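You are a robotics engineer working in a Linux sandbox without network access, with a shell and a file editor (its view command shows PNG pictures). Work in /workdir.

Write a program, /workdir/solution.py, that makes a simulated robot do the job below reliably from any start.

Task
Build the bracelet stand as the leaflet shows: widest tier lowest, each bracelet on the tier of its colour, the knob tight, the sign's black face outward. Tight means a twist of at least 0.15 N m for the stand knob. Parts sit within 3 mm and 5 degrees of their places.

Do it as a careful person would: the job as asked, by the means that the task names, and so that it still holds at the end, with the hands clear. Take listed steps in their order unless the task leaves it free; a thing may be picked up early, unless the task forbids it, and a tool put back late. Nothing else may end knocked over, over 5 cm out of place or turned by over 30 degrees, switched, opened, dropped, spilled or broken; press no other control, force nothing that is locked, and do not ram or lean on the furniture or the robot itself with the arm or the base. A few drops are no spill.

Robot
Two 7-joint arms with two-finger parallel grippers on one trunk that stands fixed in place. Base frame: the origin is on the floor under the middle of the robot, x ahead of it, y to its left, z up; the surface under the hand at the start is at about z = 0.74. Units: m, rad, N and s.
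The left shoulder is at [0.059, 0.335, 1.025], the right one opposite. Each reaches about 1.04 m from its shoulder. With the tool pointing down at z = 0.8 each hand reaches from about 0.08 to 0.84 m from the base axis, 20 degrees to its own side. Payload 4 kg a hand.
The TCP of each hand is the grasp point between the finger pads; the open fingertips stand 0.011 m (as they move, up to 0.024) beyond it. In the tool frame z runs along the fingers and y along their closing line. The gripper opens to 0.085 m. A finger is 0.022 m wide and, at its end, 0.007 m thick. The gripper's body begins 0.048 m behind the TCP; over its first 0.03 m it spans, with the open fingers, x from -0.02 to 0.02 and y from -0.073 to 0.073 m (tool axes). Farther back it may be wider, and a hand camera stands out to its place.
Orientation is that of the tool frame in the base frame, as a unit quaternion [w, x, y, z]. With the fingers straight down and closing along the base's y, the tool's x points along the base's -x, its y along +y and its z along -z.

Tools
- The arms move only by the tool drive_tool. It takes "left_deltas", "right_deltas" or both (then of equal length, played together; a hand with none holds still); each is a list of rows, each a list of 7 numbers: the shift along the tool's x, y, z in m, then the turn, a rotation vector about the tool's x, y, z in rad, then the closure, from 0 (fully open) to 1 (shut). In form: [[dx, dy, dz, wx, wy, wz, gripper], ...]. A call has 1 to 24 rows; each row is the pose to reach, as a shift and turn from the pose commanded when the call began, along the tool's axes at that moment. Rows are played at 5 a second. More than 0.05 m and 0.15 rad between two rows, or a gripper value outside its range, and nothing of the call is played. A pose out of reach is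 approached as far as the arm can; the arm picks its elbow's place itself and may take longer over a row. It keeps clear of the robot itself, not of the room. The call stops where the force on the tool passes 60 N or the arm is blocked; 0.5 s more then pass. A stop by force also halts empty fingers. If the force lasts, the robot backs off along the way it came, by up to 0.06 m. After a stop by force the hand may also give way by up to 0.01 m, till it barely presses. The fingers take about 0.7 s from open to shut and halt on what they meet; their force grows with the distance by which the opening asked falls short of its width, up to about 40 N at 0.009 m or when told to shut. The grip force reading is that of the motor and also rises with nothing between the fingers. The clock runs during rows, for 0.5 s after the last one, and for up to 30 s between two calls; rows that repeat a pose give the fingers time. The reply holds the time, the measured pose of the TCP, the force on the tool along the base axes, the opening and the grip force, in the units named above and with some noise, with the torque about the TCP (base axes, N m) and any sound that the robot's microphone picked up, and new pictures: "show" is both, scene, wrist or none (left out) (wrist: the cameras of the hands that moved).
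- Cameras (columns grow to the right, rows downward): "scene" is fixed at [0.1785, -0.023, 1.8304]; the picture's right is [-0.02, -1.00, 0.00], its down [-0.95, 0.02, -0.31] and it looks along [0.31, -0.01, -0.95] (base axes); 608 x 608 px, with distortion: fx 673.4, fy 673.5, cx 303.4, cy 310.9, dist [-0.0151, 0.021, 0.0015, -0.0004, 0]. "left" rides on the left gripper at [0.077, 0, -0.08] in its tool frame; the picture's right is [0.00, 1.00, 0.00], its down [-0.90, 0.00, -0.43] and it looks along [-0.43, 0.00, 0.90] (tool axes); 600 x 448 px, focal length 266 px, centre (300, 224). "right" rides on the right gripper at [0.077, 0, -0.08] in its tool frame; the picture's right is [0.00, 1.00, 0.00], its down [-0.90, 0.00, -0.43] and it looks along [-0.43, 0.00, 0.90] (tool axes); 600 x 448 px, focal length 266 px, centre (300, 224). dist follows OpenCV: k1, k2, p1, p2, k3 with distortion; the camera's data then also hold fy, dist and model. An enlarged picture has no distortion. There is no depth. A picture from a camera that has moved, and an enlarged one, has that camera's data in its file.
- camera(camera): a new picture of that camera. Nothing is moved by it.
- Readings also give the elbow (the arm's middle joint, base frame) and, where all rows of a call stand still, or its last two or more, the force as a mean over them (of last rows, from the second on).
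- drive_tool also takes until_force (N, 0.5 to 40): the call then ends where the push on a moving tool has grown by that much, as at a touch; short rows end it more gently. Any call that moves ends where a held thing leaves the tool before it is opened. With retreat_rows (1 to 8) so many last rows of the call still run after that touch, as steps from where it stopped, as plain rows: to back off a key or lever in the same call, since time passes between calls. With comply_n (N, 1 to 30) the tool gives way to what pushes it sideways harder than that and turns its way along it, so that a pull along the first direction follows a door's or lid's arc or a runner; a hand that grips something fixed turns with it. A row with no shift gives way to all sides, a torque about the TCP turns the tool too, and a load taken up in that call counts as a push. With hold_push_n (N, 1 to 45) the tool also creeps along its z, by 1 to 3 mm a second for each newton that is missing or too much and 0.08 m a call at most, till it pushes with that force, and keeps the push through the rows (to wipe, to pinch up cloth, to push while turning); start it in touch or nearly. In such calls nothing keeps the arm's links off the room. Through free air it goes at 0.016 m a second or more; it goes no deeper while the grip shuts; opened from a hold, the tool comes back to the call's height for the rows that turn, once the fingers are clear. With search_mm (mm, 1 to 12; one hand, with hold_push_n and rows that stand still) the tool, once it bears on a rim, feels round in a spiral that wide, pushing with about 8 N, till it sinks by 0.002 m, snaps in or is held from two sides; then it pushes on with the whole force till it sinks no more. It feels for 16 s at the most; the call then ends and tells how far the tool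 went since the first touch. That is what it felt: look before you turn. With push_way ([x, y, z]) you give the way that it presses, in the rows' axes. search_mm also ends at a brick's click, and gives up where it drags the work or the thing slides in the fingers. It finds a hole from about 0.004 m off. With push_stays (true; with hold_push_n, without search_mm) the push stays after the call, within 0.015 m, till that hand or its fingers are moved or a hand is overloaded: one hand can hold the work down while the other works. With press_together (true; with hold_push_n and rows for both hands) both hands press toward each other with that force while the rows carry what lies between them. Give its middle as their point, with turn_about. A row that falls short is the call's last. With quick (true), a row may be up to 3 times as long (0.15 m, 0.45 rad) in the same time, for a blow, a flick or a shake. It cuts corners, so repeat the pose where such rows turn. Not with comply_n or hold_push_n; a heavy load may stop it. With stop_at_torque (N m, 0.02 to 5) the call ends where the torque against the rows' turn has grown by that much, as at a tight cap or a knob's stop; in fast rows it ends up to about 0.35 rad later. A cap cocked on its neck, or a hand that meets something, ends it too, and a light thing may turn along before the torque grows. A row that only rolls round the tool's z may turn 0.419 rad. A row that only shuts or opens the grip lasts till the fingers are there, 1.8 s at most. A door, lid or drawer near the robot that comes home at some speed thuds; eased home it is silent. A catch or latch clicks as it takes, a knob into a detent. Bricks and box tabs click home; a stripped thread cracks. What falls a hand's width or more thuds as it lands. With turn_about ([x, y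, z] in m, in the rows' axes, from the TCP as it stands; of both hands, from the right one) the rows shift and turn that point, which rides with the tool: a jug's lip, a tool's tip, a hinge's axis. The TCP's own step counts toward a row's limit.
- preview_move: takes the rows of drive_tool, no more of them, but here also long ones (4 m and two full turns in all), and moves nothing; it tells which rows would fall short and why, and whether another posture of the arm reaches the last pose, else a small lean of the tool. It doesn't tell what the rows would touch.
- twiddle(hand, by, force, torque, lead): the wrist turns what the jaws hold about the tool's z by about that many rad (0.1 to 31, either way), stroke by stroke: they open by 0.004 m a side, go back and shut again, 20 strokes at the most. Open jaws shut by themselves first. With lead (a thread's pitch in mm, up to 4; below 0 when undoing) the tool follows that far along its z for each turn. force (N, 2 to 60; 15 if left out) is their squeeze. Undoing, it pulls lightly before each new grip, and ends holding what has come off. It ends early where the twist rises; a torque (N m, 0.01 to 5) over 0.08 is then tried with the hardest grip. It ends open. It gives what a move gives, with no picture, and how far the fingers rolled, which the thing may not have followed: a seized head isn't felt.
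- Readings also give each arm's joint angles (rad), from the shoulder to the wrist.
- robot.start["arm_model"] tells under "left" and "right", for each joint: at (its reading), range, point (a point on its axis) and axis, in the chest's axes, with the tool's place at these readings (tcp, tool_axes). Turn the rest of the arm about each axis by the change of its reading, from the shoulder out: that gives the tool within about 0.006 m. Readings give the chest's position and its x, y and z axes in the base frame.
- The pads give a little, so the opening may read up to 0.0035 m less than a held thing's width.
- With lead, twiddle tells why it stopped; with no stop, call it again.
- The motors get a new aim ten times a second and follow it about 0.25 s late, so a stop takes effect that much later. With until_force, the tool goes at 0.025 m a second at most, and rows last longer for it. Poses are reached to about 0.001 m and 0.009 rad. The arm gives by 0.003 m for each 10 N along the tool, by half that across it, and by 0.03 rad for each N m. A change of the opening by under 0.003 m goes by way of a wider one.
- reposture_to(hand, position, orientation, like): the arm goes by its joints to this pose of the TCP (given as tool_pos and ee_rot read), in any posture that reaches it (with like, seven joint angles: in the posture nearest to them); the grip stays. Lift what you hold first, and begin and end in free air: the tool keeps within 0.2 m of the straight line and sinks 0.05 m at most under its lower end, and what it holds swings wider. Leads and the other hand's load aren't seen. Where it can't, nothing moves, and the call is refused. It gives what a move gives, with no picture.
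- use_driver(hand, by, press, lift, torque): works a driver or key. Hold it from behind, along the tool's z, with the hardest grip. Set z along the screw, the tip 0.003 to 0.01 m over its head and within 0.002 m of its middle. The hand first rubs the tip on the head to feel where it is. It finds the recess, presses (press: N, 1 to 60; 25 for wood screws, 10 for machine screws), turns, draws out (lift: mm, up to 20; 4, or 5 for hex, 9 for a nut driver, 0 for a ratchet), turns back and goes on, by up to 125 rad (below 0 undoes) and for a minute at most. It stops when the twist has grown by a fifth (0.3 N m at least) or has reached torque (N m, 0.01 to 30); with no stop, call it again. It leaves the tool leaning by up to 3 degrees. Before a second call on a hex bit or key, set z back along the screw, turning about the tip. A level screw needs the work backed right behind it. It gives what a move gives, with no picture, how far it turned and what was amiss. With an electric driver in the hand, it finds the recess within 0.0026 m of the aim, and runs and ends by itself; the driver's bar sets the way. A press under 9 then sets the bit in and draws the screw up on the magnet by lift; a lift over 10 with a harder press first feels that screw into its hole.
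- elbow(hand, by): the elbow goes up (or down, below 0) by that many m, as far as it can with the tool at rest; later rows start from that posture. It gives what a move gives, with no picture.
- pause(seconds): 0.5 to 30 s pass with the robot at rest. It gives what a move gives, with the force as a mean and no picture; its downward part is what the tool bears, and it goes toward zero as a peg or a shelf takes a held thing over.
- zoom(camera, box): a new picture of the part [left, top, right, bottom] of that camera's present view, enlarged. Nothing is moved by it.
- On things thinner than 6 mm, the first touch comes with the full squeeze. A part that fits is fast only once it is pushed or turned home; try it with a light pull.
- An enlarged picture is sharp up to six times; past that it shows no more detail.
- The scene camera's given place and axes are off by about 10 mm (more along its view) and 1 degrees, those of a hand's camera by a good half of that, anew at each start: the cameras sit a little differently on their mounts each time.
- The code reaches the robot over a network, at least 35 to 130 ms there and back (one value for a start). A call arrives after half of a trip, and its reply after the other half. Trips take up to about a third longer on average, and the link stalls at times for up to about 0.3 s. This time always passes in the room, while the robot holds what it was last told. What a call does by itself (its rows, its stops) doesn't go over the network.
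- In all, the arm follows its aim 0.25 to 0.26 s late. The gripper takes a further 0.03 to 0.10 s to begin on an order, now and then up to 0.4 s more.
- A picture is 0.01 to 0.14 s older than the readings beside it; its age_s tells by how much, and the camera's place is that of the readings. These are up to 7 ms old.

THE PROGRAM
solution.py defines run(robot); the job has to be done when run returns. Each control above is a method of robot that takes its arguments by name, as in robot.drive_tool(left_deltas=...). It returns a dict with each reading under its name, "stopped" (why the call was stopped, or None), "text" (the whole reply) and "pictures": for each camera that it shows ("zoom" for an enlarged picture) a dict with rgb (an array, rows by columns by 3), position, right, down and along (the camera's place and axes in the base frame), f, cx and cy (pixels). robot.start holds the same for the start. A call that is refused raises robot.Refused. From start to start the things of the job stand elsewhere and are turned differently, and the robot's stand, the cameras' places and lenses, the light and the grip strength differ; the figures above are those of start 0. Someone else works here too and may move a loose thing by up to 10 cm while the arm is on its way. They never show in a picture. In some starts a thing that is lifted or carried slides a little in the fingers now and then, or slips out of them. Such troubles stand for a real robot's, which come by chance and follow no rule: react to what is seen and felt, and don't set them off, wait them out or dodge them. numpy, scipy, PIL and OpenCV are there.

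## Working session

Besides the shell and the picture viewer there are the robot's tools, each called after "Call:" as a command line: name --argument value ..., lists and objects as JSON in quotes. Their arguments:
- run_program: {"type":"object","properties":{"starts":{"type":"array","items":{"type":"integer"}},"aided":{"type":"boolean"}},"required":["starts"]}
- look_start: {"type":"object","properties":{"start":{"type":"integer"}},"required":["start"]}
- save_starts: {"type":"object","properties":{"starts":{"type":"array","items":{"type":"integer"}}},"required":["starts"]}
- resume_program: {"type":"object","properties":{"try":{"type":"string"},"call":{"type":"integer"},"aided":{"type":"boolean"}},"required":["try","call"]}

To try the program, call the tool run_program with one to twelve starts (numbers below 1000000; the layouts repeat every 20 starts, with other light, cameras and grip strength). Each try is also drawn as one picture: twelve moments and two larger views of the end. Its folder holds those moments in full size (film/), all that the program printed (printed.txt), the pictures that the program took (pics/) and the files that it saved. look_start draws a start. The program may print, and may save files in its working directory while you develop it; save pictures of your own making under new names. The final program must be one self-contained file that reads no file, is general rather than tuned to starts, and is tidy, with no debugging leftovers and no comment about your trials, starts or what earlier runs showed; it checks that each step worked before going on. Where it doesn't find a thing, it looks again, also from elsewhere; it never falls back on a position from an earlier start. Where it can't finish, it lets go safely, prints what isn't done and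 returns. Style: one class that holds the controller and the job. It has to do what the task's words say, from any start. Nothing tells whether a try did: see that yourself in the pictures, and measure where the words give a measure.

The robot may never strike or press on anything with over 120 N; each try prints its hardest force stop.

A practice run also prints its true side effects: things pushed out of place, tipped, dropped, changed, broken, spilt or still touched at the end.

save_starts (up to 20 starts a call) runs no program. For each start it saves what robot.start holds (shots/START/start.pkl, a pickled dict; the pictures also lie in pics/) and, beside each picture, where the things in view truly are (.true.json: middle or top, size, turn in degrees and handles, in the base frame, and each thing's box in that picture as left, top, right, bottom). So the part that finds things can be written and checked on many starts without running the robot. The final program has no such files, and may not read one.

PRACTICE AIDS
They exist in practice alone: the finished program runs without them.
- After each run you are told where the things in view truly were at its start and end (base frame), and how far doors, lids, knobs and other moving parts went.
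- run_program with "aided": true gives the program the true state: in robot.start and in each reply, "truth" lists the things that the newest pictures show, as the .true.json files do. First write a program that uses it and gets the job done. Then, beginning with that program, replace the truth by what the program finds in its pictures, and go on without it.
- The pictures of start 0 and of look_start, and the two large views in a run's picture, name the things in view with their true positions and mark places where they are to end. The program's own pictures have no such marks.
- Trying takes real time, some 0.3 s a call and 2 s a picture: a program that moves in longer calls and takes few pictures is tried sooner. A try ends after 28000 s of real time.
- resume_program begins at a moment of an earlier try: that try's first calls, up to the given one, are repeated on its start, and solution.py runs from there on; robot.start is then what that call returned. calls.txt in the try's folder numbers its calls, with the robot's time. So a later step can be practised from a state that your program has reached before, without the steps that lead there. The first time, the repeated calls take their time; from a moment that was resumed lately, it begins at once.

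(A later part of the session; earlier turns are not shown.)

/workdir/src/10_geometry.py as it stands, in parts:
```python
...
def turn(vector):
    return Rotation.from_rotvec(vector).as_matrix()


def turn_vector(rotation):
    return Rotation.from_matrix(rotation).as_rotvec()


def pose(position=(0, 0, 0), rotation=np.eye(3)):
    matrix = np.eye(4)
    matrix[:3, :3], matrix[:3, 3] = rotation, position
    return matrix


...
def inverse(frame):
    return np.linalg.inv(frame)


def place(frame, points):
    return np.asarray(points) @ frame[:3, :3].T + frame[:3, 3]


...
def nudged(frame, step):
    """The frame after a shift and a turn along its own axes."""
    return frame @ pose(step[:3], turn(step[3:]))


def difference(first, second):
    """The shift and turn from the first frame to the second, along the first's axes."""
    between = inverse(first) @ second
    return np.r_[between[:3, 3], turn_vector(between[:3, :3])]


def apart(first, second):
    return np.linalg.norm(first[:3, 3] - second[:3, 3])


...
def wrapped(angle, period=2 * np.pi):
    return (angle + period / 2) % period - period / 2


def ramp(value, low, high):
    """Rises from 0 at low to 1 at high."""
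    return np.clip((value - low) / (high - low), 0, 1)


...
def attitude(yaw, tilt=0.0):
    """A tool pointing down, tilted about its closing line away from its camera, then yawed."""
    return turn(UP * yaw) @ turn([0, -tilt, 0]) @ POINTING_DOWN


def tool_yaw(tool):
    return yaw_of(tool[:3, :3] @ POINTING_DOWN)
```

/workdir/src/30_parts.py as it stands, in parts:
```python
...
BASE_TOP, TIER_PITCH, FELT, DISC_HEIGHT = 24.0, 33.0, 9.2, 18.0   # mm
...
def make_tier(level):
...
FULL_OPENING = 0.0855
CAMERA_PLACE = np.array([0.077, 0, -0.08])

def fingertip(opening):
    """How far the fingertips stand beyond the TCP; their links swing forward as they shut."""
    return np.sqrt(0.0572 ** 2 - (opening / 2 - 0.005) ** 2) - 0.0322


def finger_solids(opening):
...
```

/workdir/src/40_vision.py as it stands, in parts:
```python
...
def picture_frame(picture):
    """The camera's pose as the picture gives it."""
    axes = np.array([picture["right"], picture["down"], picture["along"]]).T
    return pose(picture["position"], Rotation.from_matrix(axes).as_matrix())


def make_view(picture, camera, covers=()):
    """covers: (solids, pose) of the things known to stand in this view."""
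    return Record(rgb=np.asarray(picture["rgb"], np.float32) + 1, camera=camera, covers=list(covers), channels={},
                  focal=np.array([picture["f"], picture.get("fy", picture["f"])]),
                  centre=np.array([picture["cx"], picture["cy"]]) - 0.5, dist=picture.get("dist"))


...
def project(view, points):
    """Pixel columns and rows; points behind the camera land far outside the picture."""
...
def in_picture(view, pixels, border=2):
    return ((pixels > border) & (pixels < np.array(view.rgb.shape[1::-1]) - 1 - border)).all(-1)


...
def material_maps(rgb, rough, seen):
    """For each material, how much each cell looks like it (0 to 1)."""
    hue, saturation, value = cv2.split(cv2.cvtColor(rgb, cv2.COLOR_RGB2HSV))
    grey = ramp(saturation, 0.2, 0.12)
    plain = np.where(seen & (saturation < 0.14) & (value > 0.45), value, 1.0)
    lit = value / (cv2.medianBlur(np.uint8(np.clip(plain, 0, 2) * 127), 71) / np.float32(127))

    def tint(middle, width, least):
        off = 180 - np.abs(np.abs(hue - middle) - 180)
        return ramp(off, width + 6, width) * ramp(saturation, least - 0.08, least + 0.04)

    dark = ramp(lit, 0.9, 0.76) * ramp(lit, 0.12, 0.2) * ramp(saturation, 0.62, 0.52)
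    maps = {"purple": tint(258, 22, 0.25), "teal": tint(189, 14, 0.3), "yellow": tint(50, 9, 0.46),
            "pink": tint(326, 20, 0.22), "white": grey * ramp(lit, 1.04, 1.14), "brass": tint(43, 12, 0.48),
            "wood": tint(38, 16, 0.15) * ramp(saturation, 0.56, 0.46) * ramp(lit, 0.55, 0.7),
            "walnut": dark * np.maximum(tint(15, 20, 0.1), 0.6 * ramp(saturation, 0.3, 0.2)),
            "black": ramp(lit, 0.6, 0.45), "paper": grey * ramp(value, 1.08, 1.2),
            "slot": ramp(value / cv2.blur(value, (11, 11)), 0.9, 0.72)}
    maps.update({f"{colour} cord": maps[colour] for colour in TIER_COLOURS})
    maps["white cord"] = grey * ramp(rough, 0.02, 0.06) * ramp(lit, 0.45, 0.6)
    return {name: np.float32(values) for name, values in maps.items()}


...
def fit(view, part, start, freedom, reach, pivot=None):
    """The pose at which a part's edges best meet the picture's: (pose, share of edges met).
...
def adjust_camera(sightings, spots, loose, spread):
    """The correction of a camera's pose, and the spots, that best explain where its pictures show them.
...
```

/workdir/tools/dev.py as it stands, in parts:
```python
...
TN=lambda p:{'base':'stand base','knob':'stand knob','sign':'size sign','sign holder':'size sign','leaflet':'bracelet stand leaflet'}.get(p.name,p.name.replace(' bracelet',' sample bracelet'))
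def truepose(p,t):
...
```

```bash
cd /workdir; cat > src/50_plan.py <<'EOF'
# ---------------------------------------------------------------- reach and clearance

SIDE = {"left": 1, "right": -1}
UPPER_ARM, FOREARM, WRIST_TO_TCP = 0.4208, 0.3144, 0.3095
ELBOW_SWIVEL = 20 * DEG
REST_JOINTS = [-1.4, 0.3, -1.1, 1.6, 0.3, 1.4, 1.9]
TRUNK_CLOUD = np.mgrid[-0.1:0.15:0.003, -0.45:0.45:0.003, 0.9:1].reshape(3, -1).T
MAP_CELL, MAP_CORNER, MAP_SHAPE = 3 * MM, np.array([-0.2, -1.0]), (480, 660)
ROW_SHIFT, ROW_TURN, ROWS_A_CALL = 0.044, 0.12, 18


def unit(vectors):
    return vectors / np.maximum(np.linalg.norm(vectors, axis=-1, keepdims=True), 1e-9)


def dot(first, second):
    return (first * second).sum(-1)


def shoulder_of(hand):
    return np.array([0.06, 0.335 * SIDE[hand], 1.025])


def rest_pose(hand):
    return pose((0.33, 0.55 * SIDE[hand], 1.1), attitude(SIDE[hand] * np.pi / 2))


def posture(hand, tools):
    """The elbow-up postures for these tool poses; strain is 0 at ease and 1 at a joint's limit."""
    shoulder, along = shoulder_of(hand), tools[..., :3, 2]
    wrist = tools[..., :3, 3] - WRIST_TO_TCP * along
    stretch = np.linalg.norm(wrist - shoulder, axis=-1)
    ray = unit(wrist - shoulder)
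    leftward = unit(np.cross(UP, ray))
    out = np.cos(ELBOW_SWIVEL) * np.cross(ray, leftward) + np.sin(ELBOW_SWIVEL) * SIDE[hand] * leftward
    foot = (UPPER_ARM ** 2 - FOREARM ** 2 + stretch ** 2) / (2 * stretch)
    elbow = shoulder + ray * foot[..., None] + out * np.sqrt(np.maximum(UPPER_ARM ** 2 - foot ** 2, 0))[..., None]
    forearm = unit(wrist - elbow)
    hinge = unit(np.cross(forearm, along))
    twist = np.arccos(np.clip(dot(hinge, np.cross(out, ray)), -1, 1))
    bend = np.arccos(np.clip(dot(forearm, along), -1, 1))
    roll = np.arctan2(dot(hinge, tools[..., :3, 0]), -dot(hinge, tools[..., :3, 1]))
    limits = ((stretch, 0.66, 0.722), (stretch, 0.36, 0.27), (twist, 1.3, 2.1), (bend, 1.7, 1.98), (bend, 0.55, 0.2),
              (np.abs(roll), 2.1, 2.8))
    strain = np.max([(value - easy) / (limit - easy) for value, easy, limit in limits], 0).clip(0)
    return Record(effort=2 * strain ** 2 + 20 * (strain > 1), roll=roll, elbow=elbow, wrist=wrist)


def map_cells(points):
    cells = np.clip(((points[..., :2] - MAP_CORNER) / MAP_CELL).astype(int), 0, np.array(MAP_SHAPE) - 1)
    return cells[..., 0], cells[..., 1]


def height_map(points):
    heights = np.zeros(MAP_SHAPE, np.float32)
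    points = points[np.argsort(points[:, 2])]
    heights[map_cells(points)] = points[:, 2]
    return heights


def widened(heights, margin):
    size = 2 * round(margin / MAP_CELL) + 1
    return cv2.dilate(heights, cv2.getStructuringElement(cv2.MORPH_ELLIPSE, (size, size))) + min(margin, 0.015)


def rise_needed(heights, hand, body, tool):
    """How far the tool has to rise for the hand's body and the forearm to be over the heights."""
    arm = posture(hand, tool)
    points = np.vstack([place(tool, body), np.linspace(arm.wrist, arm.elbow, 30) - 0.07 * UP])
    return (heights[map_cells(points)] - points[:, 2]).max()


def crowding(heights, body):
    """A function that gives the cost of a tool pose: the nearer to things, the more."""
    maps = [(widened(heights, margin * MM), cost) for margin, cost in ((21, 0), (12, 0.5), (6, 2), (3, 5))]
    return lambda hand, tool: next((cost for wide, cost in maps if rise_needed(wide, hand, body, tool) <= 0), 30)


def cheapest(costs, more_cost):
    """The index with the least cost, where the slow more_cost(*index) is added only as far as needed."""
    best = (np.inf, None)
    for flat in np.argsort(costs, axis=None)[:400]:
        index = np.unravel_index(flat, costs.shape)
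        if costs[index] >= best[0]:
            break
        best = min(best, (costs[index] + more_cost(*index), index), key=lambda pair: pair[0])
    return best[1]


def swing(hand, start, goal, angle, ease):
    """Poses from start to goal round the shoulder, yawing by angle; ease under 1 changes the reach early."""
    centre = shoulder_of(hand) * [1, 1, 0]
    (x0, y0, z0), (x1, y1, z1) = start[:3, 3] - centre, goal[:3, 3] - centre
    tilt = turn_vector(start[:3, :3].T @ turn(-UP * angle) @ goal[:3, :3])
    count = int(max(apart(start, goal) / 0.035, np.hypot(angle, np.linalg.norm(tilt)) / 0.11)) + 2
    path = []
    for share in np.linspace(0, 1, count):
        eased = share ** ease if ease >= 1 else 1 - (1 - share) ** (1 / ease)
        radius = np.interp(eased, (0, 1), (np.hypot(x0, y0), np.hypot(x1, y1)))
        bearing = np.interp(share, (0, 1), (np.arctan2(y0, x0), np.arctan2(y1, x1)))
        position = centre + [radius * np.cos(bearing), radius * np.sin(bearing), z0 + (z1 - z0) * share]
        path.append(pose(position, turn(UP * angle * share) @ start[:3, :3] @ turn(tilt * share)))
    return np.array(path)


def route(hand, start, goal, body, heights):
    """The easiest way from start to goal that keeps the body over the heights."""
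    short = wrapped(tool_yaw(goal) - tool_yaw(start))
    options = []
    for angle in (short, short - np.copysign(2 * np.pi, short)):
        for ease in (1, 0.4, 2.5):
            path = swing(hand, start, goal, angle, ease)
            needed = path[:, 2, 3] + [max(rise_needed(heights, hand, body, tool), 0) for tool in path]
            rows = np.arange(len(path))
            path[:, 2, 3] = (needed - 0.035 * np.maximum(np.abs(rows - rows[:, None]) - 1, 0)).max(1)
            cost = posture(hand, path).effort.max() + 0.02 * len(path) + 3 * (path[:, 2, 3].max() - 1) + 0.1 * (ease != 1)
            options.append((cost, list(path)))
            if posture(hand, path).effort.max() < 1:
                break
    path = min(options, key=lambda option: option[0])[1]
    # A pose is repeated where the way bends, since the arm follows late and would cut the corner.
    if apart(start, path[0]) > 0.005:
        path.insert(0, path[0])
    return path + [path[-1]] * int(apart(goal, path[-1]) > 0.005) + [goal]


def in_rows(poses):
    """The poses after the first, with as many between them as the limits of a row ask for."""
    rows = []
    for first, second in zip(poses, poses[1:]):
        step = difference(first, second)
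        count = int(max(np.linalg.norm(step[:3]) / ROW_SHIFT, np.linalg.norm(step[3:]) / ROW_TURN)) + 1
        rows += [nudged(first, step * (i + 1) / count) for i in range(count)]
    return rows


def grasp_at(point, rotation, width):
    """The tool pose whose pads hold this point near their tips."""
    return pose(point - rotation[:, 2] * (fingertip(width) - 7 * MM), rotation)


def grasps_of(part):
    """The tool poses that hold a part, in its own frame, and what each costs."""
    options = []
    if part.kind == "sign":
        for side in (-1, 1):
            for lean in (45, 50, 55, 60, 65):
                grasp = grasp_at(np.array([0, 20 * side, 36]) * MM, attitude(side * np.pi / 2, -lean * DEG), part.width)
                options.append((grasp, 0.01 * lean))
    else:
        for yaw in np.arange(0, 360, 10) * DEG:
            off_knot = abs(np.sin(yaw)) if part.kind == "bracelet" else 0
            for tilt in np.array((0,) if part.kind == "knob" else (0, -12, 12, -24, 24)) * DEG:
                height = part.floor + 7 * MM * np.cos(tilt) + 9 * MM * abs(np.sin(tilt))
                if off_knot < 0.8:
                    options.append((grasp_at(UP * height, attitude(yaw, tilt), part.width), 6 * tilt ** 2 + 0.5 * off_knot))
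    return tuple(np.array(column) for column in zip(*options))


def aimed(spot, yaw, tilt, distance):
    """The tool pose whose camera looks straight at a spot from this distance."""
    rotation = attitude(yaw, tilt)
    return pose(spot - rotation @ (CAMERA_PLACE + distance * CAMERA_AXIS), rotation)


def vantage(part, tools, rise):
    """From where a hand that holds a part for these placing poses sees the stand past it."""
    result = np.array(tools)
    across, along = result[..., :3, 0], result[..., :3, 2]
    if part.kind == "sign":
        result[..., 2, 3] += part.entry + rise
    else:
        back = (part.entry + rise + CAMERA_PLACE[0] * across[..., 2:]) / along[..., 2:]
        result[..., :3, 3] += back * along - CAMERA_PLACE[0] * across
    return result


EOF
python3 - <<'EOF'
s=open('/workdir/src/30_parts.py').read()
s=s.replace("CAMERA_PLACE = np.array([0.077, 0, -0.08])","CAMERA_PLACE, CAMERA_AXIS = np.array([0.077, 0, -0.08]), np.array([-0.431, 0, 0.902])")
open('/workdir/src/30_parts.py','w').write(s)
s=open('/workdir/src/40_vision.py').read()
s=s.replace('''            "slot": ramp(''','''            "clutter": np.maximum(ramp(saturation, 0.4, 0.5), ramp(value, 0.4, 0.3)),
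            "slot": ramp(''')
open('/workdir/src/40_vision.py','w').write(s)
EOF
cat > /tmp/t7.py <<'EOF'
exec(open('/workdir/tools/dev.py').read())
def tool(st,h):
    w,*xyz=st[h+'_ee_rot']; return pose(st[h+'_tool_pos'],Rotation.from_quat([*xyz,w]).as_matrix())
L=pickle.load(open('runs/005_start0/log.pkl','rb'))
for e in L[::12]:
    for h in HANDS:
        T=tool(e['st'],h); p=posture(h,T); print(h[0],np.round(p.roll,2),e['st'][h+'_joint angles'][4:],np.round(p.elbow-e['st'][h+'_elbow'],2),round(float(p.effort),1),end=' | ')
    print()
L=pickle.load(open('runs/004_start0/log.pkl','rb'))
T={t['name']:t for t in json.load(open('shots/0/pics/000_scene.true.json'))['things']}
tiers=[make_tier(i) for i in range(5)]; TP=[truepose(p,T[TN(p)]) for p in tiers]
mount=inverse(tool(L[0]['st'],'left'))@picture_frame(L[0]['pics']['left']); print(np.round(mount,4))
for mode in ('reading','picture'):
    S=[];k=0
    for e in L[1:]:
        if 'left' not in e['pics']: continue
        pic=e['pics']['left']; cam=tool(e['st'],'left')@mount if mode=='reading' else picture_frame(pic)
        v=make_view(pic,cam,[(finger_solids(0.085),tool(e['st'],'left'))])
        for j,p in enumerate(tiers):
            if not in_picture(v,project(v,TP[j][:3,3]),20): continue
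            f,q=fit(v,p,TP[j],np.array([.005,.005,.005,.01,.01,0]),0.008)
            if q>0.75: S.append((k,(v,j,project(v,place(f,[0,0,FELT*MM])))))
        k+=1
    spots=np.array([place(t,[0,0,FELT*MM]) for t in TP])
    for sub in (range(11),range(0,11,2),range(1,11,2),range(5),range(5,11)):
        s=[x for k,x in S if k in sub]
        step,sp,err=adjust_camera(s,spots+[0.01,-0.01,0.002],(0.03,0.005),(0.005,0.012))
        print(mode,len(s),np.round(step*[1e3,1e3,1e3,57.3,57.3,57.3],2),np.round((sp[0]-spots[0])*1e3,2),'err med %.2f max %.2f'%(np.median(err),err.max()))
EOF
python3 /tmp/t7.py
```

```text
l -2.56 [0.429, 1.306, 2.477] [-0.02 -0.03  0.02] 0.9 | r 2.72 [0.569, 1.539, 2.45] [-0.04  0.08  0.04] 1.6 | 
l -2.56 [0.426, 1.3, 2.478] [-0.01 -0.02  0.01] 0.9 | r 2.72 [0.569, 1.539, 2.452] [-0.04  0.08  0.04] 1.6 | 
l -2.55 [0.426, 1.299, 2.473] [-0.01 -0.03  0.01] 0.8 | r 2.72 [0.569, 1.539, 2.452] [-0.04  0.08  0.04] 1.6 | 
l -0.62 [0.386, 0.852, 0.852] [ 0.03  0.05 -0.02] 0.0 | r -2.91 [0.634, 1.714, 2.896] [-0.01  0.15  0.07] 22.7 | 
l -0.33 [0.368, 1.201, 0.506] [ 0.04  0.03 -0.02] 0.0 | r -2.91 [0.634, 1.714, 2.896] [-0.    0.15  0.07] 22.7 | 
l -1.88 [0.485, 1.506, 1.845] [-0.   -0.02  0.01] 1.1 | r -2.91 [0.634, 1.714, 2.896] [-0.01  0.16  0.07] 22.7 | 
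l -2.67 [0.618, 1.922, 2.653] [-0.01 -0.01 -0.  ] 23.1 | r -2.91 [0.634, 1.714, 2.896] [-0.    0.15  0.07] 22.7 | 
l -2.23 [0.71, 0.824, 2.173] [-0.02 -0.01  0.01] 0.1 | r -2.91 [0.635, 1.714, 2.896] [-0.    0.15  0.07] 22.7 | 
l 2.91 [0.618, 1.7, 2.889] [-0.   -0.15  0.08] 22.7 | r -2.36 [1.36, 2.049, 3.065] [-0.22  0.07  0.31] 0.3 | 
l 2.91 [0.618, 1.7, 2.889] [-0.   -0.15  0.08] 22.7 | r 0.56 [2.082, 1.103, 2.046] [-0.07  0.19  0.27] 30.3 | 
l 2.91 [0.62, 1.7, 2.889] [-0.   -0.15  0.08] 22.7 | r -0.52 [2.44, 0.023, 1.681] [0.01 0.06 0.03] 22.1 | 
l 2.91 [0.62, 1.702, 2.887] [-0.   -0.15  0.08] 22.7 | r -1.63 [2.583, -0.878, 2.0] [ 0.   -0.11 -0.02] 0.0 | 
l 2.91 [0.62, 1.702, 2.887] [-0.   -0.15  0.08] 22.7 | r -1.04 [2.85, -1.395, 2.45] [-0.03 -0.1  -0.02] 0.0 | 
l 2.91 [0.62, 1.702, 2.887] [-0.   -0.15  0.08] 22.7 | r -1.16 [2.573, -1.264, 2.281] [-0.03 -0.08 -0.01] 0.0 | 
l -0.78 [0.452, 1.288, 0.691] [-0.02 -0.02  0.01] 0.0 | r -1.07 [2.161, -1.627, 2.276] [-0.03 -0.09 -0.01] 0.0 | 
[[ 1.100e-03 -9.025e-01 -4.308e-01  7.650e-02]
 [ 1.000e+00  1.500e-03 -8.000e-04 -8.000e-04]
 [ 1.400e-03 -4.308e-01  9.025e-01 -8.000e-02]
 [ 0.000e+00  0.000e+00  0.000e+00  1.000e+00]]
reading 15 [-0.92  0.99 -1.86  0.21  0.31 -0.13] [-0.93  0.31 -0.01] err med 0.19 max 0.74
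reading 9 [ 1.05 -0.25 -0.31  0.08 -0.07  0.16] [ 0.35 -0.2  -0.79] err med 0.09 max 0.28
reading 6 [-1.27  1.85 -2.09  0.26  0.39 -0.17] [-0.46 -0.67  1.54] err med 0.06 max 0.12
reading 7 [ 0.58 -0.9  -0.21 -0.08 -0.03  0.01] [ 0.25 -1.22 -0.46] err med 0.01 max 0.04
reading 8 [-0.91  1.04 -0.31  0.19  0.26  0.12] [0.7  0.14 0.16] err med 0.07 max 0.20
picture 16 [-0.94  0.12  0.52  0.02  0.1   0.18] [ 1.57 -1.27 -0.81] err med 0.22 max 0.56
picture 10 [-0.08 -1.23  1.   -0.13 -0.05  0.52] [ 2.19 -0.92 -1.19] err med 0.17 max 0.48
picture 6 [-2.14  1.25  0.36  0.21  0.28  0.07] [ 1.12 -0.7  -1.54] err med 0.07 max 0.12
picture 7 [ 0.02 -0.49  0.52 -0.14 -0.    0.  ] [ 1.41 -1.71 -0.68] err med 0.01 max 0.04
picture 9 [-1.75  0.02 -0.12  0.03  0.25 -0.05] [ 0.42 -1.08 -1.32] err med 0.16 max 0.53
```

```bash
cd /workdir; cat > /tmp/t8.py <<'EOF'
exec(open('/workdir/tools/dev.py').read())
M=pose(CAMERA_PLACE,turn([0,-0.4454,0])@turn(UP*np.pi/2))
def toolfor(yaw,tilt,d,u,v):
    R=attitude(yaw*DEG,tilt*DEG); return pose(-R@place(M,d*np.array([u,v,1])),R)
def proj(T,x):
    l=place(inverse(nudged(T@M,x[:6])),x[6:]); return 266*l[:2]/l[2]
A=place(inverse(M),[0,0,0.02]); B=place(inverse(M),[0.077,0,0.09]); C=np.array([0,0,0.19])
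def J(p): return np.c_[np.eye(3),-np.cross(np.eye(3),p).T*-1*-1,np.zeros((3,3))]
def Jn(p): return np.array([place(nudged(np.eye(4),e[:6]),p)-p for e in np.eye(9)*1e-6]).T*1e6
JA,JB,JC=Jn(A),Jn(B),Jn(C)
def score(V,show=False):
    H=np.diag(1/np.r_[[.003]*3,[.009]*3,.03,.03,.005]**2)
    for v in V:
        T=toolfor(*v); j=np.array([proj(T,e)-proj(T,0*e) for e in np.eye(9)*1e-6]).T*1e6
        s=np.hypot(0.22,266*0.00012/v[2]); H+=j.T@j/s**2
    S=np.linalg.inv(H); f=lambda j:np.sqrt(np.diag(j@S@j.T))*1e3
    if show: print('A',f(JA).round(2),'B',f(JB).round(2),'A-B',f(JA-JB).round(2),'C',f(JC).round(2),'rot',np.degrees(np.sqrt(np.diag(S)[3:6])).round(2),'z',(np.sqrt(S[8,8])*1e3).round(2))
    return np.linalg.norm(np.r_[f(JA),f(JB),2*f(JA-JB),f(JC)])
rng=np.random.default_rng(1)
def ok(v):
    yaw,tilt,d,u,w=v; T=toolfor(*v)
    r=0.055/d
    ray=unit(place(T@M,[0,0,0]))
    return T[2,3]>0.085 and abs(u)+r*1.3<1.1 and -0.84<w-r*1.2 and w+r<0.3 and ray[2]>0.62 and np.hypot(*T[:2,3])<0.2 and T[2,3]<0.26
def rand():
    while 1:
        v=(rng.choice([0,60,120,180]),rng.choice([-25,0,20]),rng.choice([.16,.2,.25,.3]),rng.choice([-.6,0,.6]),rng.choice([-.5,-.3,-0.1,0.1]))
        if ok(v): return v
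for n in (6,8):
    V=[rand() for _ in range(n)]; s=score(V)
    for it in range(500):
        W=list(V); W[rng.integers(n)]=rand(); t=score(W)
        if t<s: V,s=W,t
    print(sorted([tuple(float(x) for x in v) for v in V]),round(s,2)); score(V,True)
EOF
time python3 /tmp/t8.py
```

```text
[(0.0, -25.0, 0.3, 0.6, 0.1), (0.0, 0.0, 0.16, -0.6, -0.3), (120.0, -25.0, 0.3, -0.6, 0.1), (120.0, 20.0, 0.2, 0.6, -0.5), (180.0, -25.0, 0.2, 0.0, -0.1), (180.0, 20.0, 0.25, -0.6, -0.5)] 0.71
A [0.22 0.2  0.26] B [0.16 0.17 0.25] A-B [0.09 0.04 0.14] C [0.15 0.14 0.25] rot [0.08 0.06 0.04] z 0.29
[(0.0, -25.0, 0.2, 0.0, -0.1), (0.0, 20.0, 0.25, 0.6, -0.5), (60.0, 20.0, 0.3, -0.6, -0.3), (120.0, -25.0, 0.2, 0.0, -0.1), (120.0, 20.0, 0.16, -0.6, -0.3), (180.0, -25.0, 0.3, -0.6, 0.1), (180.0, -25.0, 0.3, 0.6, 0.1), (180.0, 0.0, 0.16, 0.6, -0.3)] 0.59
A [0.17 0.17 0.23] B [0.13 0.14 0.21] A-B [0.07 0.04 0.12] C [0.12 0.12 0.22] rot [0.07 0.05 0.04] z 0.24
real	0m12.737s
user	0m11.874s
sys	0m0.114s
```

```bash
cd /workdir && ls -la . src tools && cat src/10_geometry.py src/20_shapes.py src/30_parts.py
```

```text
.:
total 44
drwxr-xr-x  8 agent agent 4096 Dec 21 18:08 .
drwxr-xr-x 22 root  root  4096 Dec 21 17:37 ..
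drwxr-xr-x  2 agent agent 4096 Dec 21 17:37 pics
drwxr-xr-x  8 agent agent 4096 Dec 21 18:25 runs
drwxr-xr-x 22 agent agent 4096 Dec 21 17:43 shots
-rw-r--r--  1 agent agent 5194 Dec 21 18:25 solution.py
drwxr-xr-x  2 agent agent 4096 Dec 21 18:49 src
drwxr-xr-x  3 agent agent 4096 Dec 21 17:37 start0
drwxr-xr-x  2 agent agent 4096 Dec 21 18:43 tools

src:
total 52
drwxr-xr-x 2 agent agent  4096 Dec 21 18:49 .
drwxr-xr-x 8 agent agent  4096 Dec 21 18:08 ..
-rw-r--r-- 1 agent agent  2508 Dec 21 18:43 10_geometry.py
-rw-r--r-- 1 agent agent  3823 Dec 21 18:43 20_shapes.py
-rw-r--r-- 1 agent agent  7027 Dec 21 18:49 30_parts.py
-rw-r--r-- 1 agent agent 17022 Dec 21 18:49 40_vision.py
-rw-r--r-- 1 agent agent  8171 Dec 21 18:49 50_plan.py

tools:
total 28
drwxr-xr-x 2 agent agent 4096 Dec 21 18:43 .
drwxr-xr-x 8 agent agent 4096 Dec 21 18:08 ..
-rw-r--r-- 1 agent agent 1589 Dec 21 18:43 dev.py
-rw-r--r-- 1 agent agent 2668 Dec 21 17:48 explib.py
-rw-r--r-- 1 agent agent 1395 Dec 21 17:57 geo.py
-rw-r--r-- 1 agent agent  541 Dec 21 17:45 mont.py
-rw-r--r-- 1 agent agent 1089 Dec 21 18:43 views.py
"""Builds the bracelet stand: five tiers with their bracelets, top disc, knob and sign.

Parts are found in the scene camera's picture, measured with the hand cameras by fitting
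their edges, and moved along paths planned on a height map of the table. Lengths are in
metres and poses are 4 x 4 matrices in the base frame, unless a name or comment says mm.
"""
from types import SimpleNamespace as Record

import cv2
import numpy as np
from scipy.ndimage import gaussian_filter1d, grey_closing, uniform_filter1d
from scipy.optimize import least_squares
from scipy.spatial.transform import Rotation

MM = 0.001
DEG = np.pi / 180
UP = np.array([0.0, 0.0, 1.0])
HANDS = ("left", "right")


# ---------------------------------------------------------------- poses

def turn(vector):
    return Rotation.from_rotvec(vector).as_matrix()


def turn_vector(rotation):
    return Rotation.from_matrix(rotation).as_rotvec()


def pose(position=(0, 0, 0), rotation=np.eye(3)):
    matrix = np.eye(4)
    matrix[:3, :3], matrix[:3, 3] = rotation, position
    return matrix


def upright(position, yaw):
    return pose(position, turn(UP * yaw))


def inverse(frame):
    return np.linalg.inv(frame)


def place(frame, points):
    return np.asarray(points) @ frame[:3, :3].T + frame[:3, 3]


def shifted(frame, shift):
    return pose(frame[:3, 3] + shift, frame[:3, :3])


def nudged(frame, step):
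    """The frame after a shift and a turn along its own axes."""
    return frame @ pose(step[:3], turn(step[3:]))


def difference(first, second):
    """The shift and turn from the first frame to the second, along the first's axes."""
    between = inverse(first) @ second
    return np.r_[between[:3, 3], turn_vector(between[:3, :3])]


def apart(first, second):
    return np.linalg.norm(first[:3, 3] - second[:3, 3])


def yaw_of(frame):
    return np.arctan2(frame[1, 0] - frame[0, 1], frame[0, 0] + frame[1, 1])


def lean_of(frame):
    return np.arccos(np.clip(frame[2, 2], -1, 1))


def wrapped(angle, period=2 * np.pi):
    return (angle + period / 2) % period - period / 2


def ramp(value, low, high):
    """Rises from 0 at low to 1 at high."""
    return np.clip((value - low) / (high - low), 0, 1)


POINTING_DOWN = np.diag([-1.0, 1.0, -1.0])


def attitude(yaw, tilt=0.0):
    """A tool pointing down, tilted about its closing line away from its camera, then yawed."""
    return turn(UP * yaw) @ turn([0, -tilt, 0]) @ POINTING_DOWN


def tool_yaw(tool):
    return yaw_of(tool[:3, :3] @ POINTING_DOWN)


# ---------------------------------------------------------------- shapes (given in mm)

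def ring(inner, outer, bottom, top, material=None):
    return Record(low=np.array([-outer, -outer, bottom]) * MM, high=np.array([outer, outer, top]) * MM,
                  radii=(inner * MM if inner else -1.0, outer * MM), material=material)


def box(xs, ys, zs, material=None):
    low, high = np.sort(np.array([xs, ys, zs], float) * MM).T
    return Record(low=low, high=high, radii=None, material=material)


def inside(solids, points, grown=0.0):
    result = np.zeros(points.shape[:-1], bool)
    radius = np.hypot(points[..., 0], points[..., 1])
    for solid in solids:
        within = ((points > solid.low - grown) & (points < solid.high + grown)).all(-1)
        if solid.radii:
            within &= (radius > solid.radii[0] - grown) & (radius < solid.radii[1] + grown)
        result |= within
    return result


def skin(solid, spacing):
    """Points that cover a solid's surface."""
    axes = [np.linspace(a, b, int(np.ceil((b - a) / spacing)) + 1) for a, b in zip(solid.low, solid.high)]
    points = np.stack(np.meshgrid(*axes), -1).reshape(-1, 3)
    return points[inside([solid], points, 0.2 * MM) & ~inside([solid], points, -spacing)]


def cloud(solids, spacing):
    return np.vstack([skin(solid, spacing) for solid in solids])


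def coloured_dots(solids):
    """Surface points, each with the index of its material."""
    materials = list(dict.fromkeys(solid.material for solid in solids))
    skins = [skin(solid, 1.4 * MM) for solid in solids]
    labels = [np.full(len(points), materials.index(solid.material)) for solid, points in zip(solids, skins)]
    return Record(points=np.vstack(skins), labels=np.concatenate(labels), materials=materials)


def edge(points, tangents, contrast, outline, weight):
    """Points along an edge, running anticlockwise round the face whose rim it is.

    contrast is the way the picture's channels change outward across it (none: any way).
    An outline edge counts only where it is part of the silhouette.
    """
    count = len(points)
    return Record(points=points * MM, tangents=tangents, contrast=np.tile(contrast, (count, 1)),
                  outline=np.full(count, outline), weight=np.full(count, float(weight)))


# Channels: logarithms of red, green and blue, and the texture that marks braided cord.
ANY = np.zeros(4)
BRIGHTER = np.array([0.4, 0.4, 0.4, 0.0])
SMOOTHER = np.array([0.0, 0.0, 0.0, -1.0])


def colour_step(inner, outer):
    step = np.log(outer) - np.log(inner)
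    step -= step.mean()
    return np.r_[step / np.linalg.norm(step), 0] / min(np.linalg.norm(step) * 1.5, 1)


def circle(radius, height, contrast=ANY, outline=False, weight=1):
    angle = np.linspace(0, 2 * np.pi, int(np.clip(radius * 4, 32, 140)), endpoint=False)
    cos, sin = np.cos(angle), np.sin(angle)
    return edge(np.c_[radius * cos, radius * sin, height + 0 * cos], np.c_[-sin, cos, 0 * cos],
                contrast, outline, weight)


def line(start, end, contrast=ANY, outline=False, weight=1):
    start, end = np.array(start, float), np.array(end, float)
    length = np.linalg.norm(end - start)
    along = np.linspace(0.12, 0.88, int(np.clip(length / 1.5, 10, 40)))
    return edge(start + np.outer(along, end - start), np.tile((end - start) / length, (len(along), 1)),
                contrast, outline, weight)


def polygon(corners, *kind, **named):
    return [line(corners[i - 1], corners[i], *kind, **named) for i in range(len(corners))]


def rectangle(xs, ys, z, *kind, **named):
    corners = [(xs[0], ys[0], z), (xs[1], ys[0], z), (xs[1], ys[1], z), (xs[0], ys[1], z)]
    return polygon(corners, *kind, **named)


def joined(edges):
    return Record(**{key: np.concatenate([getattr(e, key) for e in edges]) for key in vars(edges[0])})


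# ---------------------------------------------------------------- the parts
# A part's frame has its origin under its axis, z up and x toward the back of the stand.

TIER_COLOURS = ("purple", "teal", "yellow", "pink", "white")      # widest first
BASE_TOP, TIER_PITCH, FELT, DISC_HEIGHT = 24.0, 33.0, 9.2, 18.0   # mm
STUD_TOP, SLOT_X, SLOT_DEPTH, PEG = 62.0, -83.0, 12.0, (-8, 8)    # mm
LABEL_WIDTH = 22 * MM
# Colours as multiples of the table's.
SHADES = {"purple": (0.56, 0.42, 0.9), "teal": (0.3, 0.74, 0.82), "yellow": (1.2, 1.08, 0.4),
          "pink": (1.25, 0.68, 1.0), "white": (1.2, 1.24, 1.3), "wood": (1.2, 1.08, 0.84),
          "brass": (0.95, 0.76, 0.28), "table": (1.0, 1.0, 1.0)}


def make_part(name, kind, solids, edges, seat=(0, 0, 0), repeats=1, dots=None, **sizes):
    """seat: its place on the base. repeats: how many turns about its axis fit that place.
    dots: what it looks like, if not like its solids. sizes: its width between the fingers, the lowest
    height of their tips (floor), and how far over its seat it first meets the stand (entry).
    """
    return Record(name=name, kind=kind, solids=solids, edges=joined(edges), seat=pose(np.array(seat) * MM),
                  repeats=repeats, cloud=cloud(solids, 3 * MM),
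                  dots=dots or coloured_dots(solids), pose=None, mounted=False,
                  **{key: value * MM for key, value in sizes.items()})


def make_base():
    xs, ys, slot = (-100, 62), (-62, 62), ((SLOT_X - 3, SLOT_X + 3), (-35.6, 35.6))
    solids = [box(xs, ys, (0, BASE_TOP), "walnut"), box(PEG, PEG, (BASE_TOP, 33.5), "walnut"),
              box(*slot, (BASE_TOP - 1, BASE_TOP + 0.1), "slot")]
    edges = (rectangle(xs, ys, BASE_TOP - 0.2, BRIGHTER, outline=True) + rectangle(xs, ys, BASE_TOP - 0.2, weight=0.3)
             + rectangle(*slot, BASE_TOP, BRIGHTER) + rectangle(PEG, PEG, 33.4, weight=0.5))
    return make_part("base", "base", solids, edges)


def make_tier(level):
    colour, felt, hub = TIER_COLOURS[level], 51.8 - 2.95 * level, 24.3 - 1.6 * level
    to_wood = colour_step(SHADES[colour], SHADES["wood"])
    solids = [ring(0, felt + 1.5, 0, FELT - 0.2, "wood"), ring(0, felt, 4, FELT, colour),
              ring(0, hub, 4, TIER_PITCH, "wood")]
    edges = [circle(felt, FELT, to_wood), circle(hub, FELT, -to_wood), circle(hub - 0.5, 32.6, weight=0.5)]
    if colour == TIER_COLOURS[-1]:
        solids.append(ring(0, 4, 30, STUD_TOP))
        edges.append(circle(3, STUD_TOP, weight=0.5))
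    else:
        solids.append(ring(0, 10, 30, 42.4, "wood"))
    return make_part(f"{colour} tier", "tier", solids, edges, (0, 0, BASE_TOP + level * TIER_PITCH), 4,
                     width=2 * hub, floor=FELT + 3, entry=9.5)


def make_bracelet(level):
    colour, middle = TIER_COLOURS[level], 34.8 - 1.6 * level
    inner, outer, cord = middle - 4.6, middle + 4.6, f"{colour} cord"
    solids = [ring(inner, outer, 1.5, 17.5, cord), box((middle, outer + 9), (-6, 6), (4, 15), cord)]
    edges = [circle(radius, height, contrast, outline=True) for height in (2.5, 16.5)
             for radius, contrast in ((outer, SMOOTHER), (inner, -SMOOTHER))]
    over_hub = (STUD_TOP if colour == TIER_COLOURS[-1] else 42.4) - FELT
    return make_part(f"{colour} bracelet", "bracelet", solids, edges, (0, 0, BASE_TOP + level * TIER_PITCH + FELT),
                     dots=coloured_dots(solids[:1]), width=2 * outer, floor=3, entry=over_hub)


def make_disc():
    solids = [ring(0, 40, 0, 6, "walnut"), ring(0, 17, 0, DISC_HEIGHT, "walnut")]
    edges = [circle(40, 6, BRIGHTER, outline=True), circle(40, 0, BRIGHTER, outline=True, weight=0.5),
             circle(17, DISC_HEIGHT, weight=0.5), circle(4.5, DISC_HEIGHT, BRIGHTER, weight=2)]
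    return make_part("top disc", "disc", solids, edges, (0, 0, BASE_TOP + 5 * TIER_PITCH), 24,
                     width=34, floor=8, entry=STUD_TOP - TIER_PITCH)


def make_knob():
    to_table = colour_step(SHADES["brass"], SHADES["table"])
    solids = [ring(0, 9.5, 0, 7, "brass"), ring(0, 13.75, 6, 17.8, "brass"), ring(0, 9, 17, 20, "brass")]
    edges = [circle(radius, height, to_table, outline=True) for radius, height in ((13.75, 6), (13.75, 17.8), (9.5, 0))]
    return make_part("knob", "knob", solids, edges, (0, 0, BASE_TOP + 5 * TIER_PITCH + DISC_HEIGHT), 24,
                     width=27.5, floor=5, entry=STUD_TOP - TIER_PITCH - DISC_HEIGHT)


def sign_solids(foot):
    return [box((-2.3, 2.5), (-35, 35), (foot, foot + 52), "wood"),
            box((-2.6, -2.0), (-34.5, 34.5), (foot, foot + 51.5), "black")]


def make_sign():
    face = polygon([(-2.5, 34.6, 0), (-2.5, -34.6, 0), (-2.5, -34.6, 51.6), (-2.5, 34.6, 51.6)], BRIGHTER)
    edges = face + rectangle((-2.3, 2.3), (-34.8, 34.8), 51.7)
    return make_part("sign", "sign", sign_solids(0), edges, (SLOT_X, 0, BASE_TOP - SLOT_DEPTH), width=5, entry=SLOT_DEPTH)


SIGN_IN_HOLDER = pose((0, 0, 4 * MM))


def make_holder():
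    solids = [box((-16, 16), (-48, 48), (0, 14), "wood")]
    return make_part("sign holder", "holder", solids, rectangle((-15.8, 15.8), (-47.8, 47.8), 13.7),
                     dots=coloured_dots(solids + sign_solids(4)))


def make_leaflet():
    """The sheet leans back from the middle of its lower edge."""
    solids = [box((z / 2 - 4, z / 2 + 8), (-216, 216), (z, z + 12)) for z in range(0, 265, 12)]
    y, z = np.mgrid[-210:210:1.2, 0:265:0.9].reshape(2, -1)
    dots = Record(points=np.c_[z / 2, y, z] * MM, labels=np.zeros(len(y), int), materials=["paper"])
    return make_part("leaflet", "leaflet", solids, [line((0, 210, 0), (0, -210, 0))], dots=dots)


# ---------------------------------------------------------------- the hand (tool frame)

FULL_OPENING = 0.0855
CAMERA_PLACE, CAMERA_AXIS = np.array([0.077, 0, -0.08]), np.array([-0.431, 0, 0.902])


def fingertip(opening):
    """How far the fingertips stand beyond the TCP; their links swing forward as they shut."""
    return np.sqrt(0.0572 ** 2 - (opening / 2 - 0.005) ** 2) - 0.0322


def finger_solids(opening):
    half, tip = opening / 2 / MM, fingertip(opening) / MM
    solids = [box((-20, 20), (-63 - 0.3 * half, 63 + 0.3 * half), (-98, -47))]
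    for side in (-1, 1):
        solids += [box((-11, 11), (side * half, side * (half + 7.5)), (tip - 38, tip)),
                   box((-11, 11), (side * half, side * (half + 13)), (tip - 38, tip - 7)),
                   box((-18, 18), (side * (half - 8), side * (half + 33)), (tip - 60, tip - 36)),
                   box((-14, 14), (side * half, side * min(half + 50, 76)), (tip - 72, tip - 52))]
    return solids


# The palm, wrist, camera with its stalk, vision module and connector.
PALM_CLOUD = cloud([ring(0, 38, -260, -97), ring(0, 60, -360, -260), box((64, 99), (-14, 14), (-111, -78)),
                    box((35, 70), (-6, 6), (-122, -98)), box((0, 79), (-46, 46), (-166, -134)),
                    box((-56, -30), (-18, 18), (-118, -79))], 9 * MM)


def hand_cloud(opening):
    return np.vstack([PALM_CLOUD, cloud(finger_solids(opening), 8 * MM)])
```

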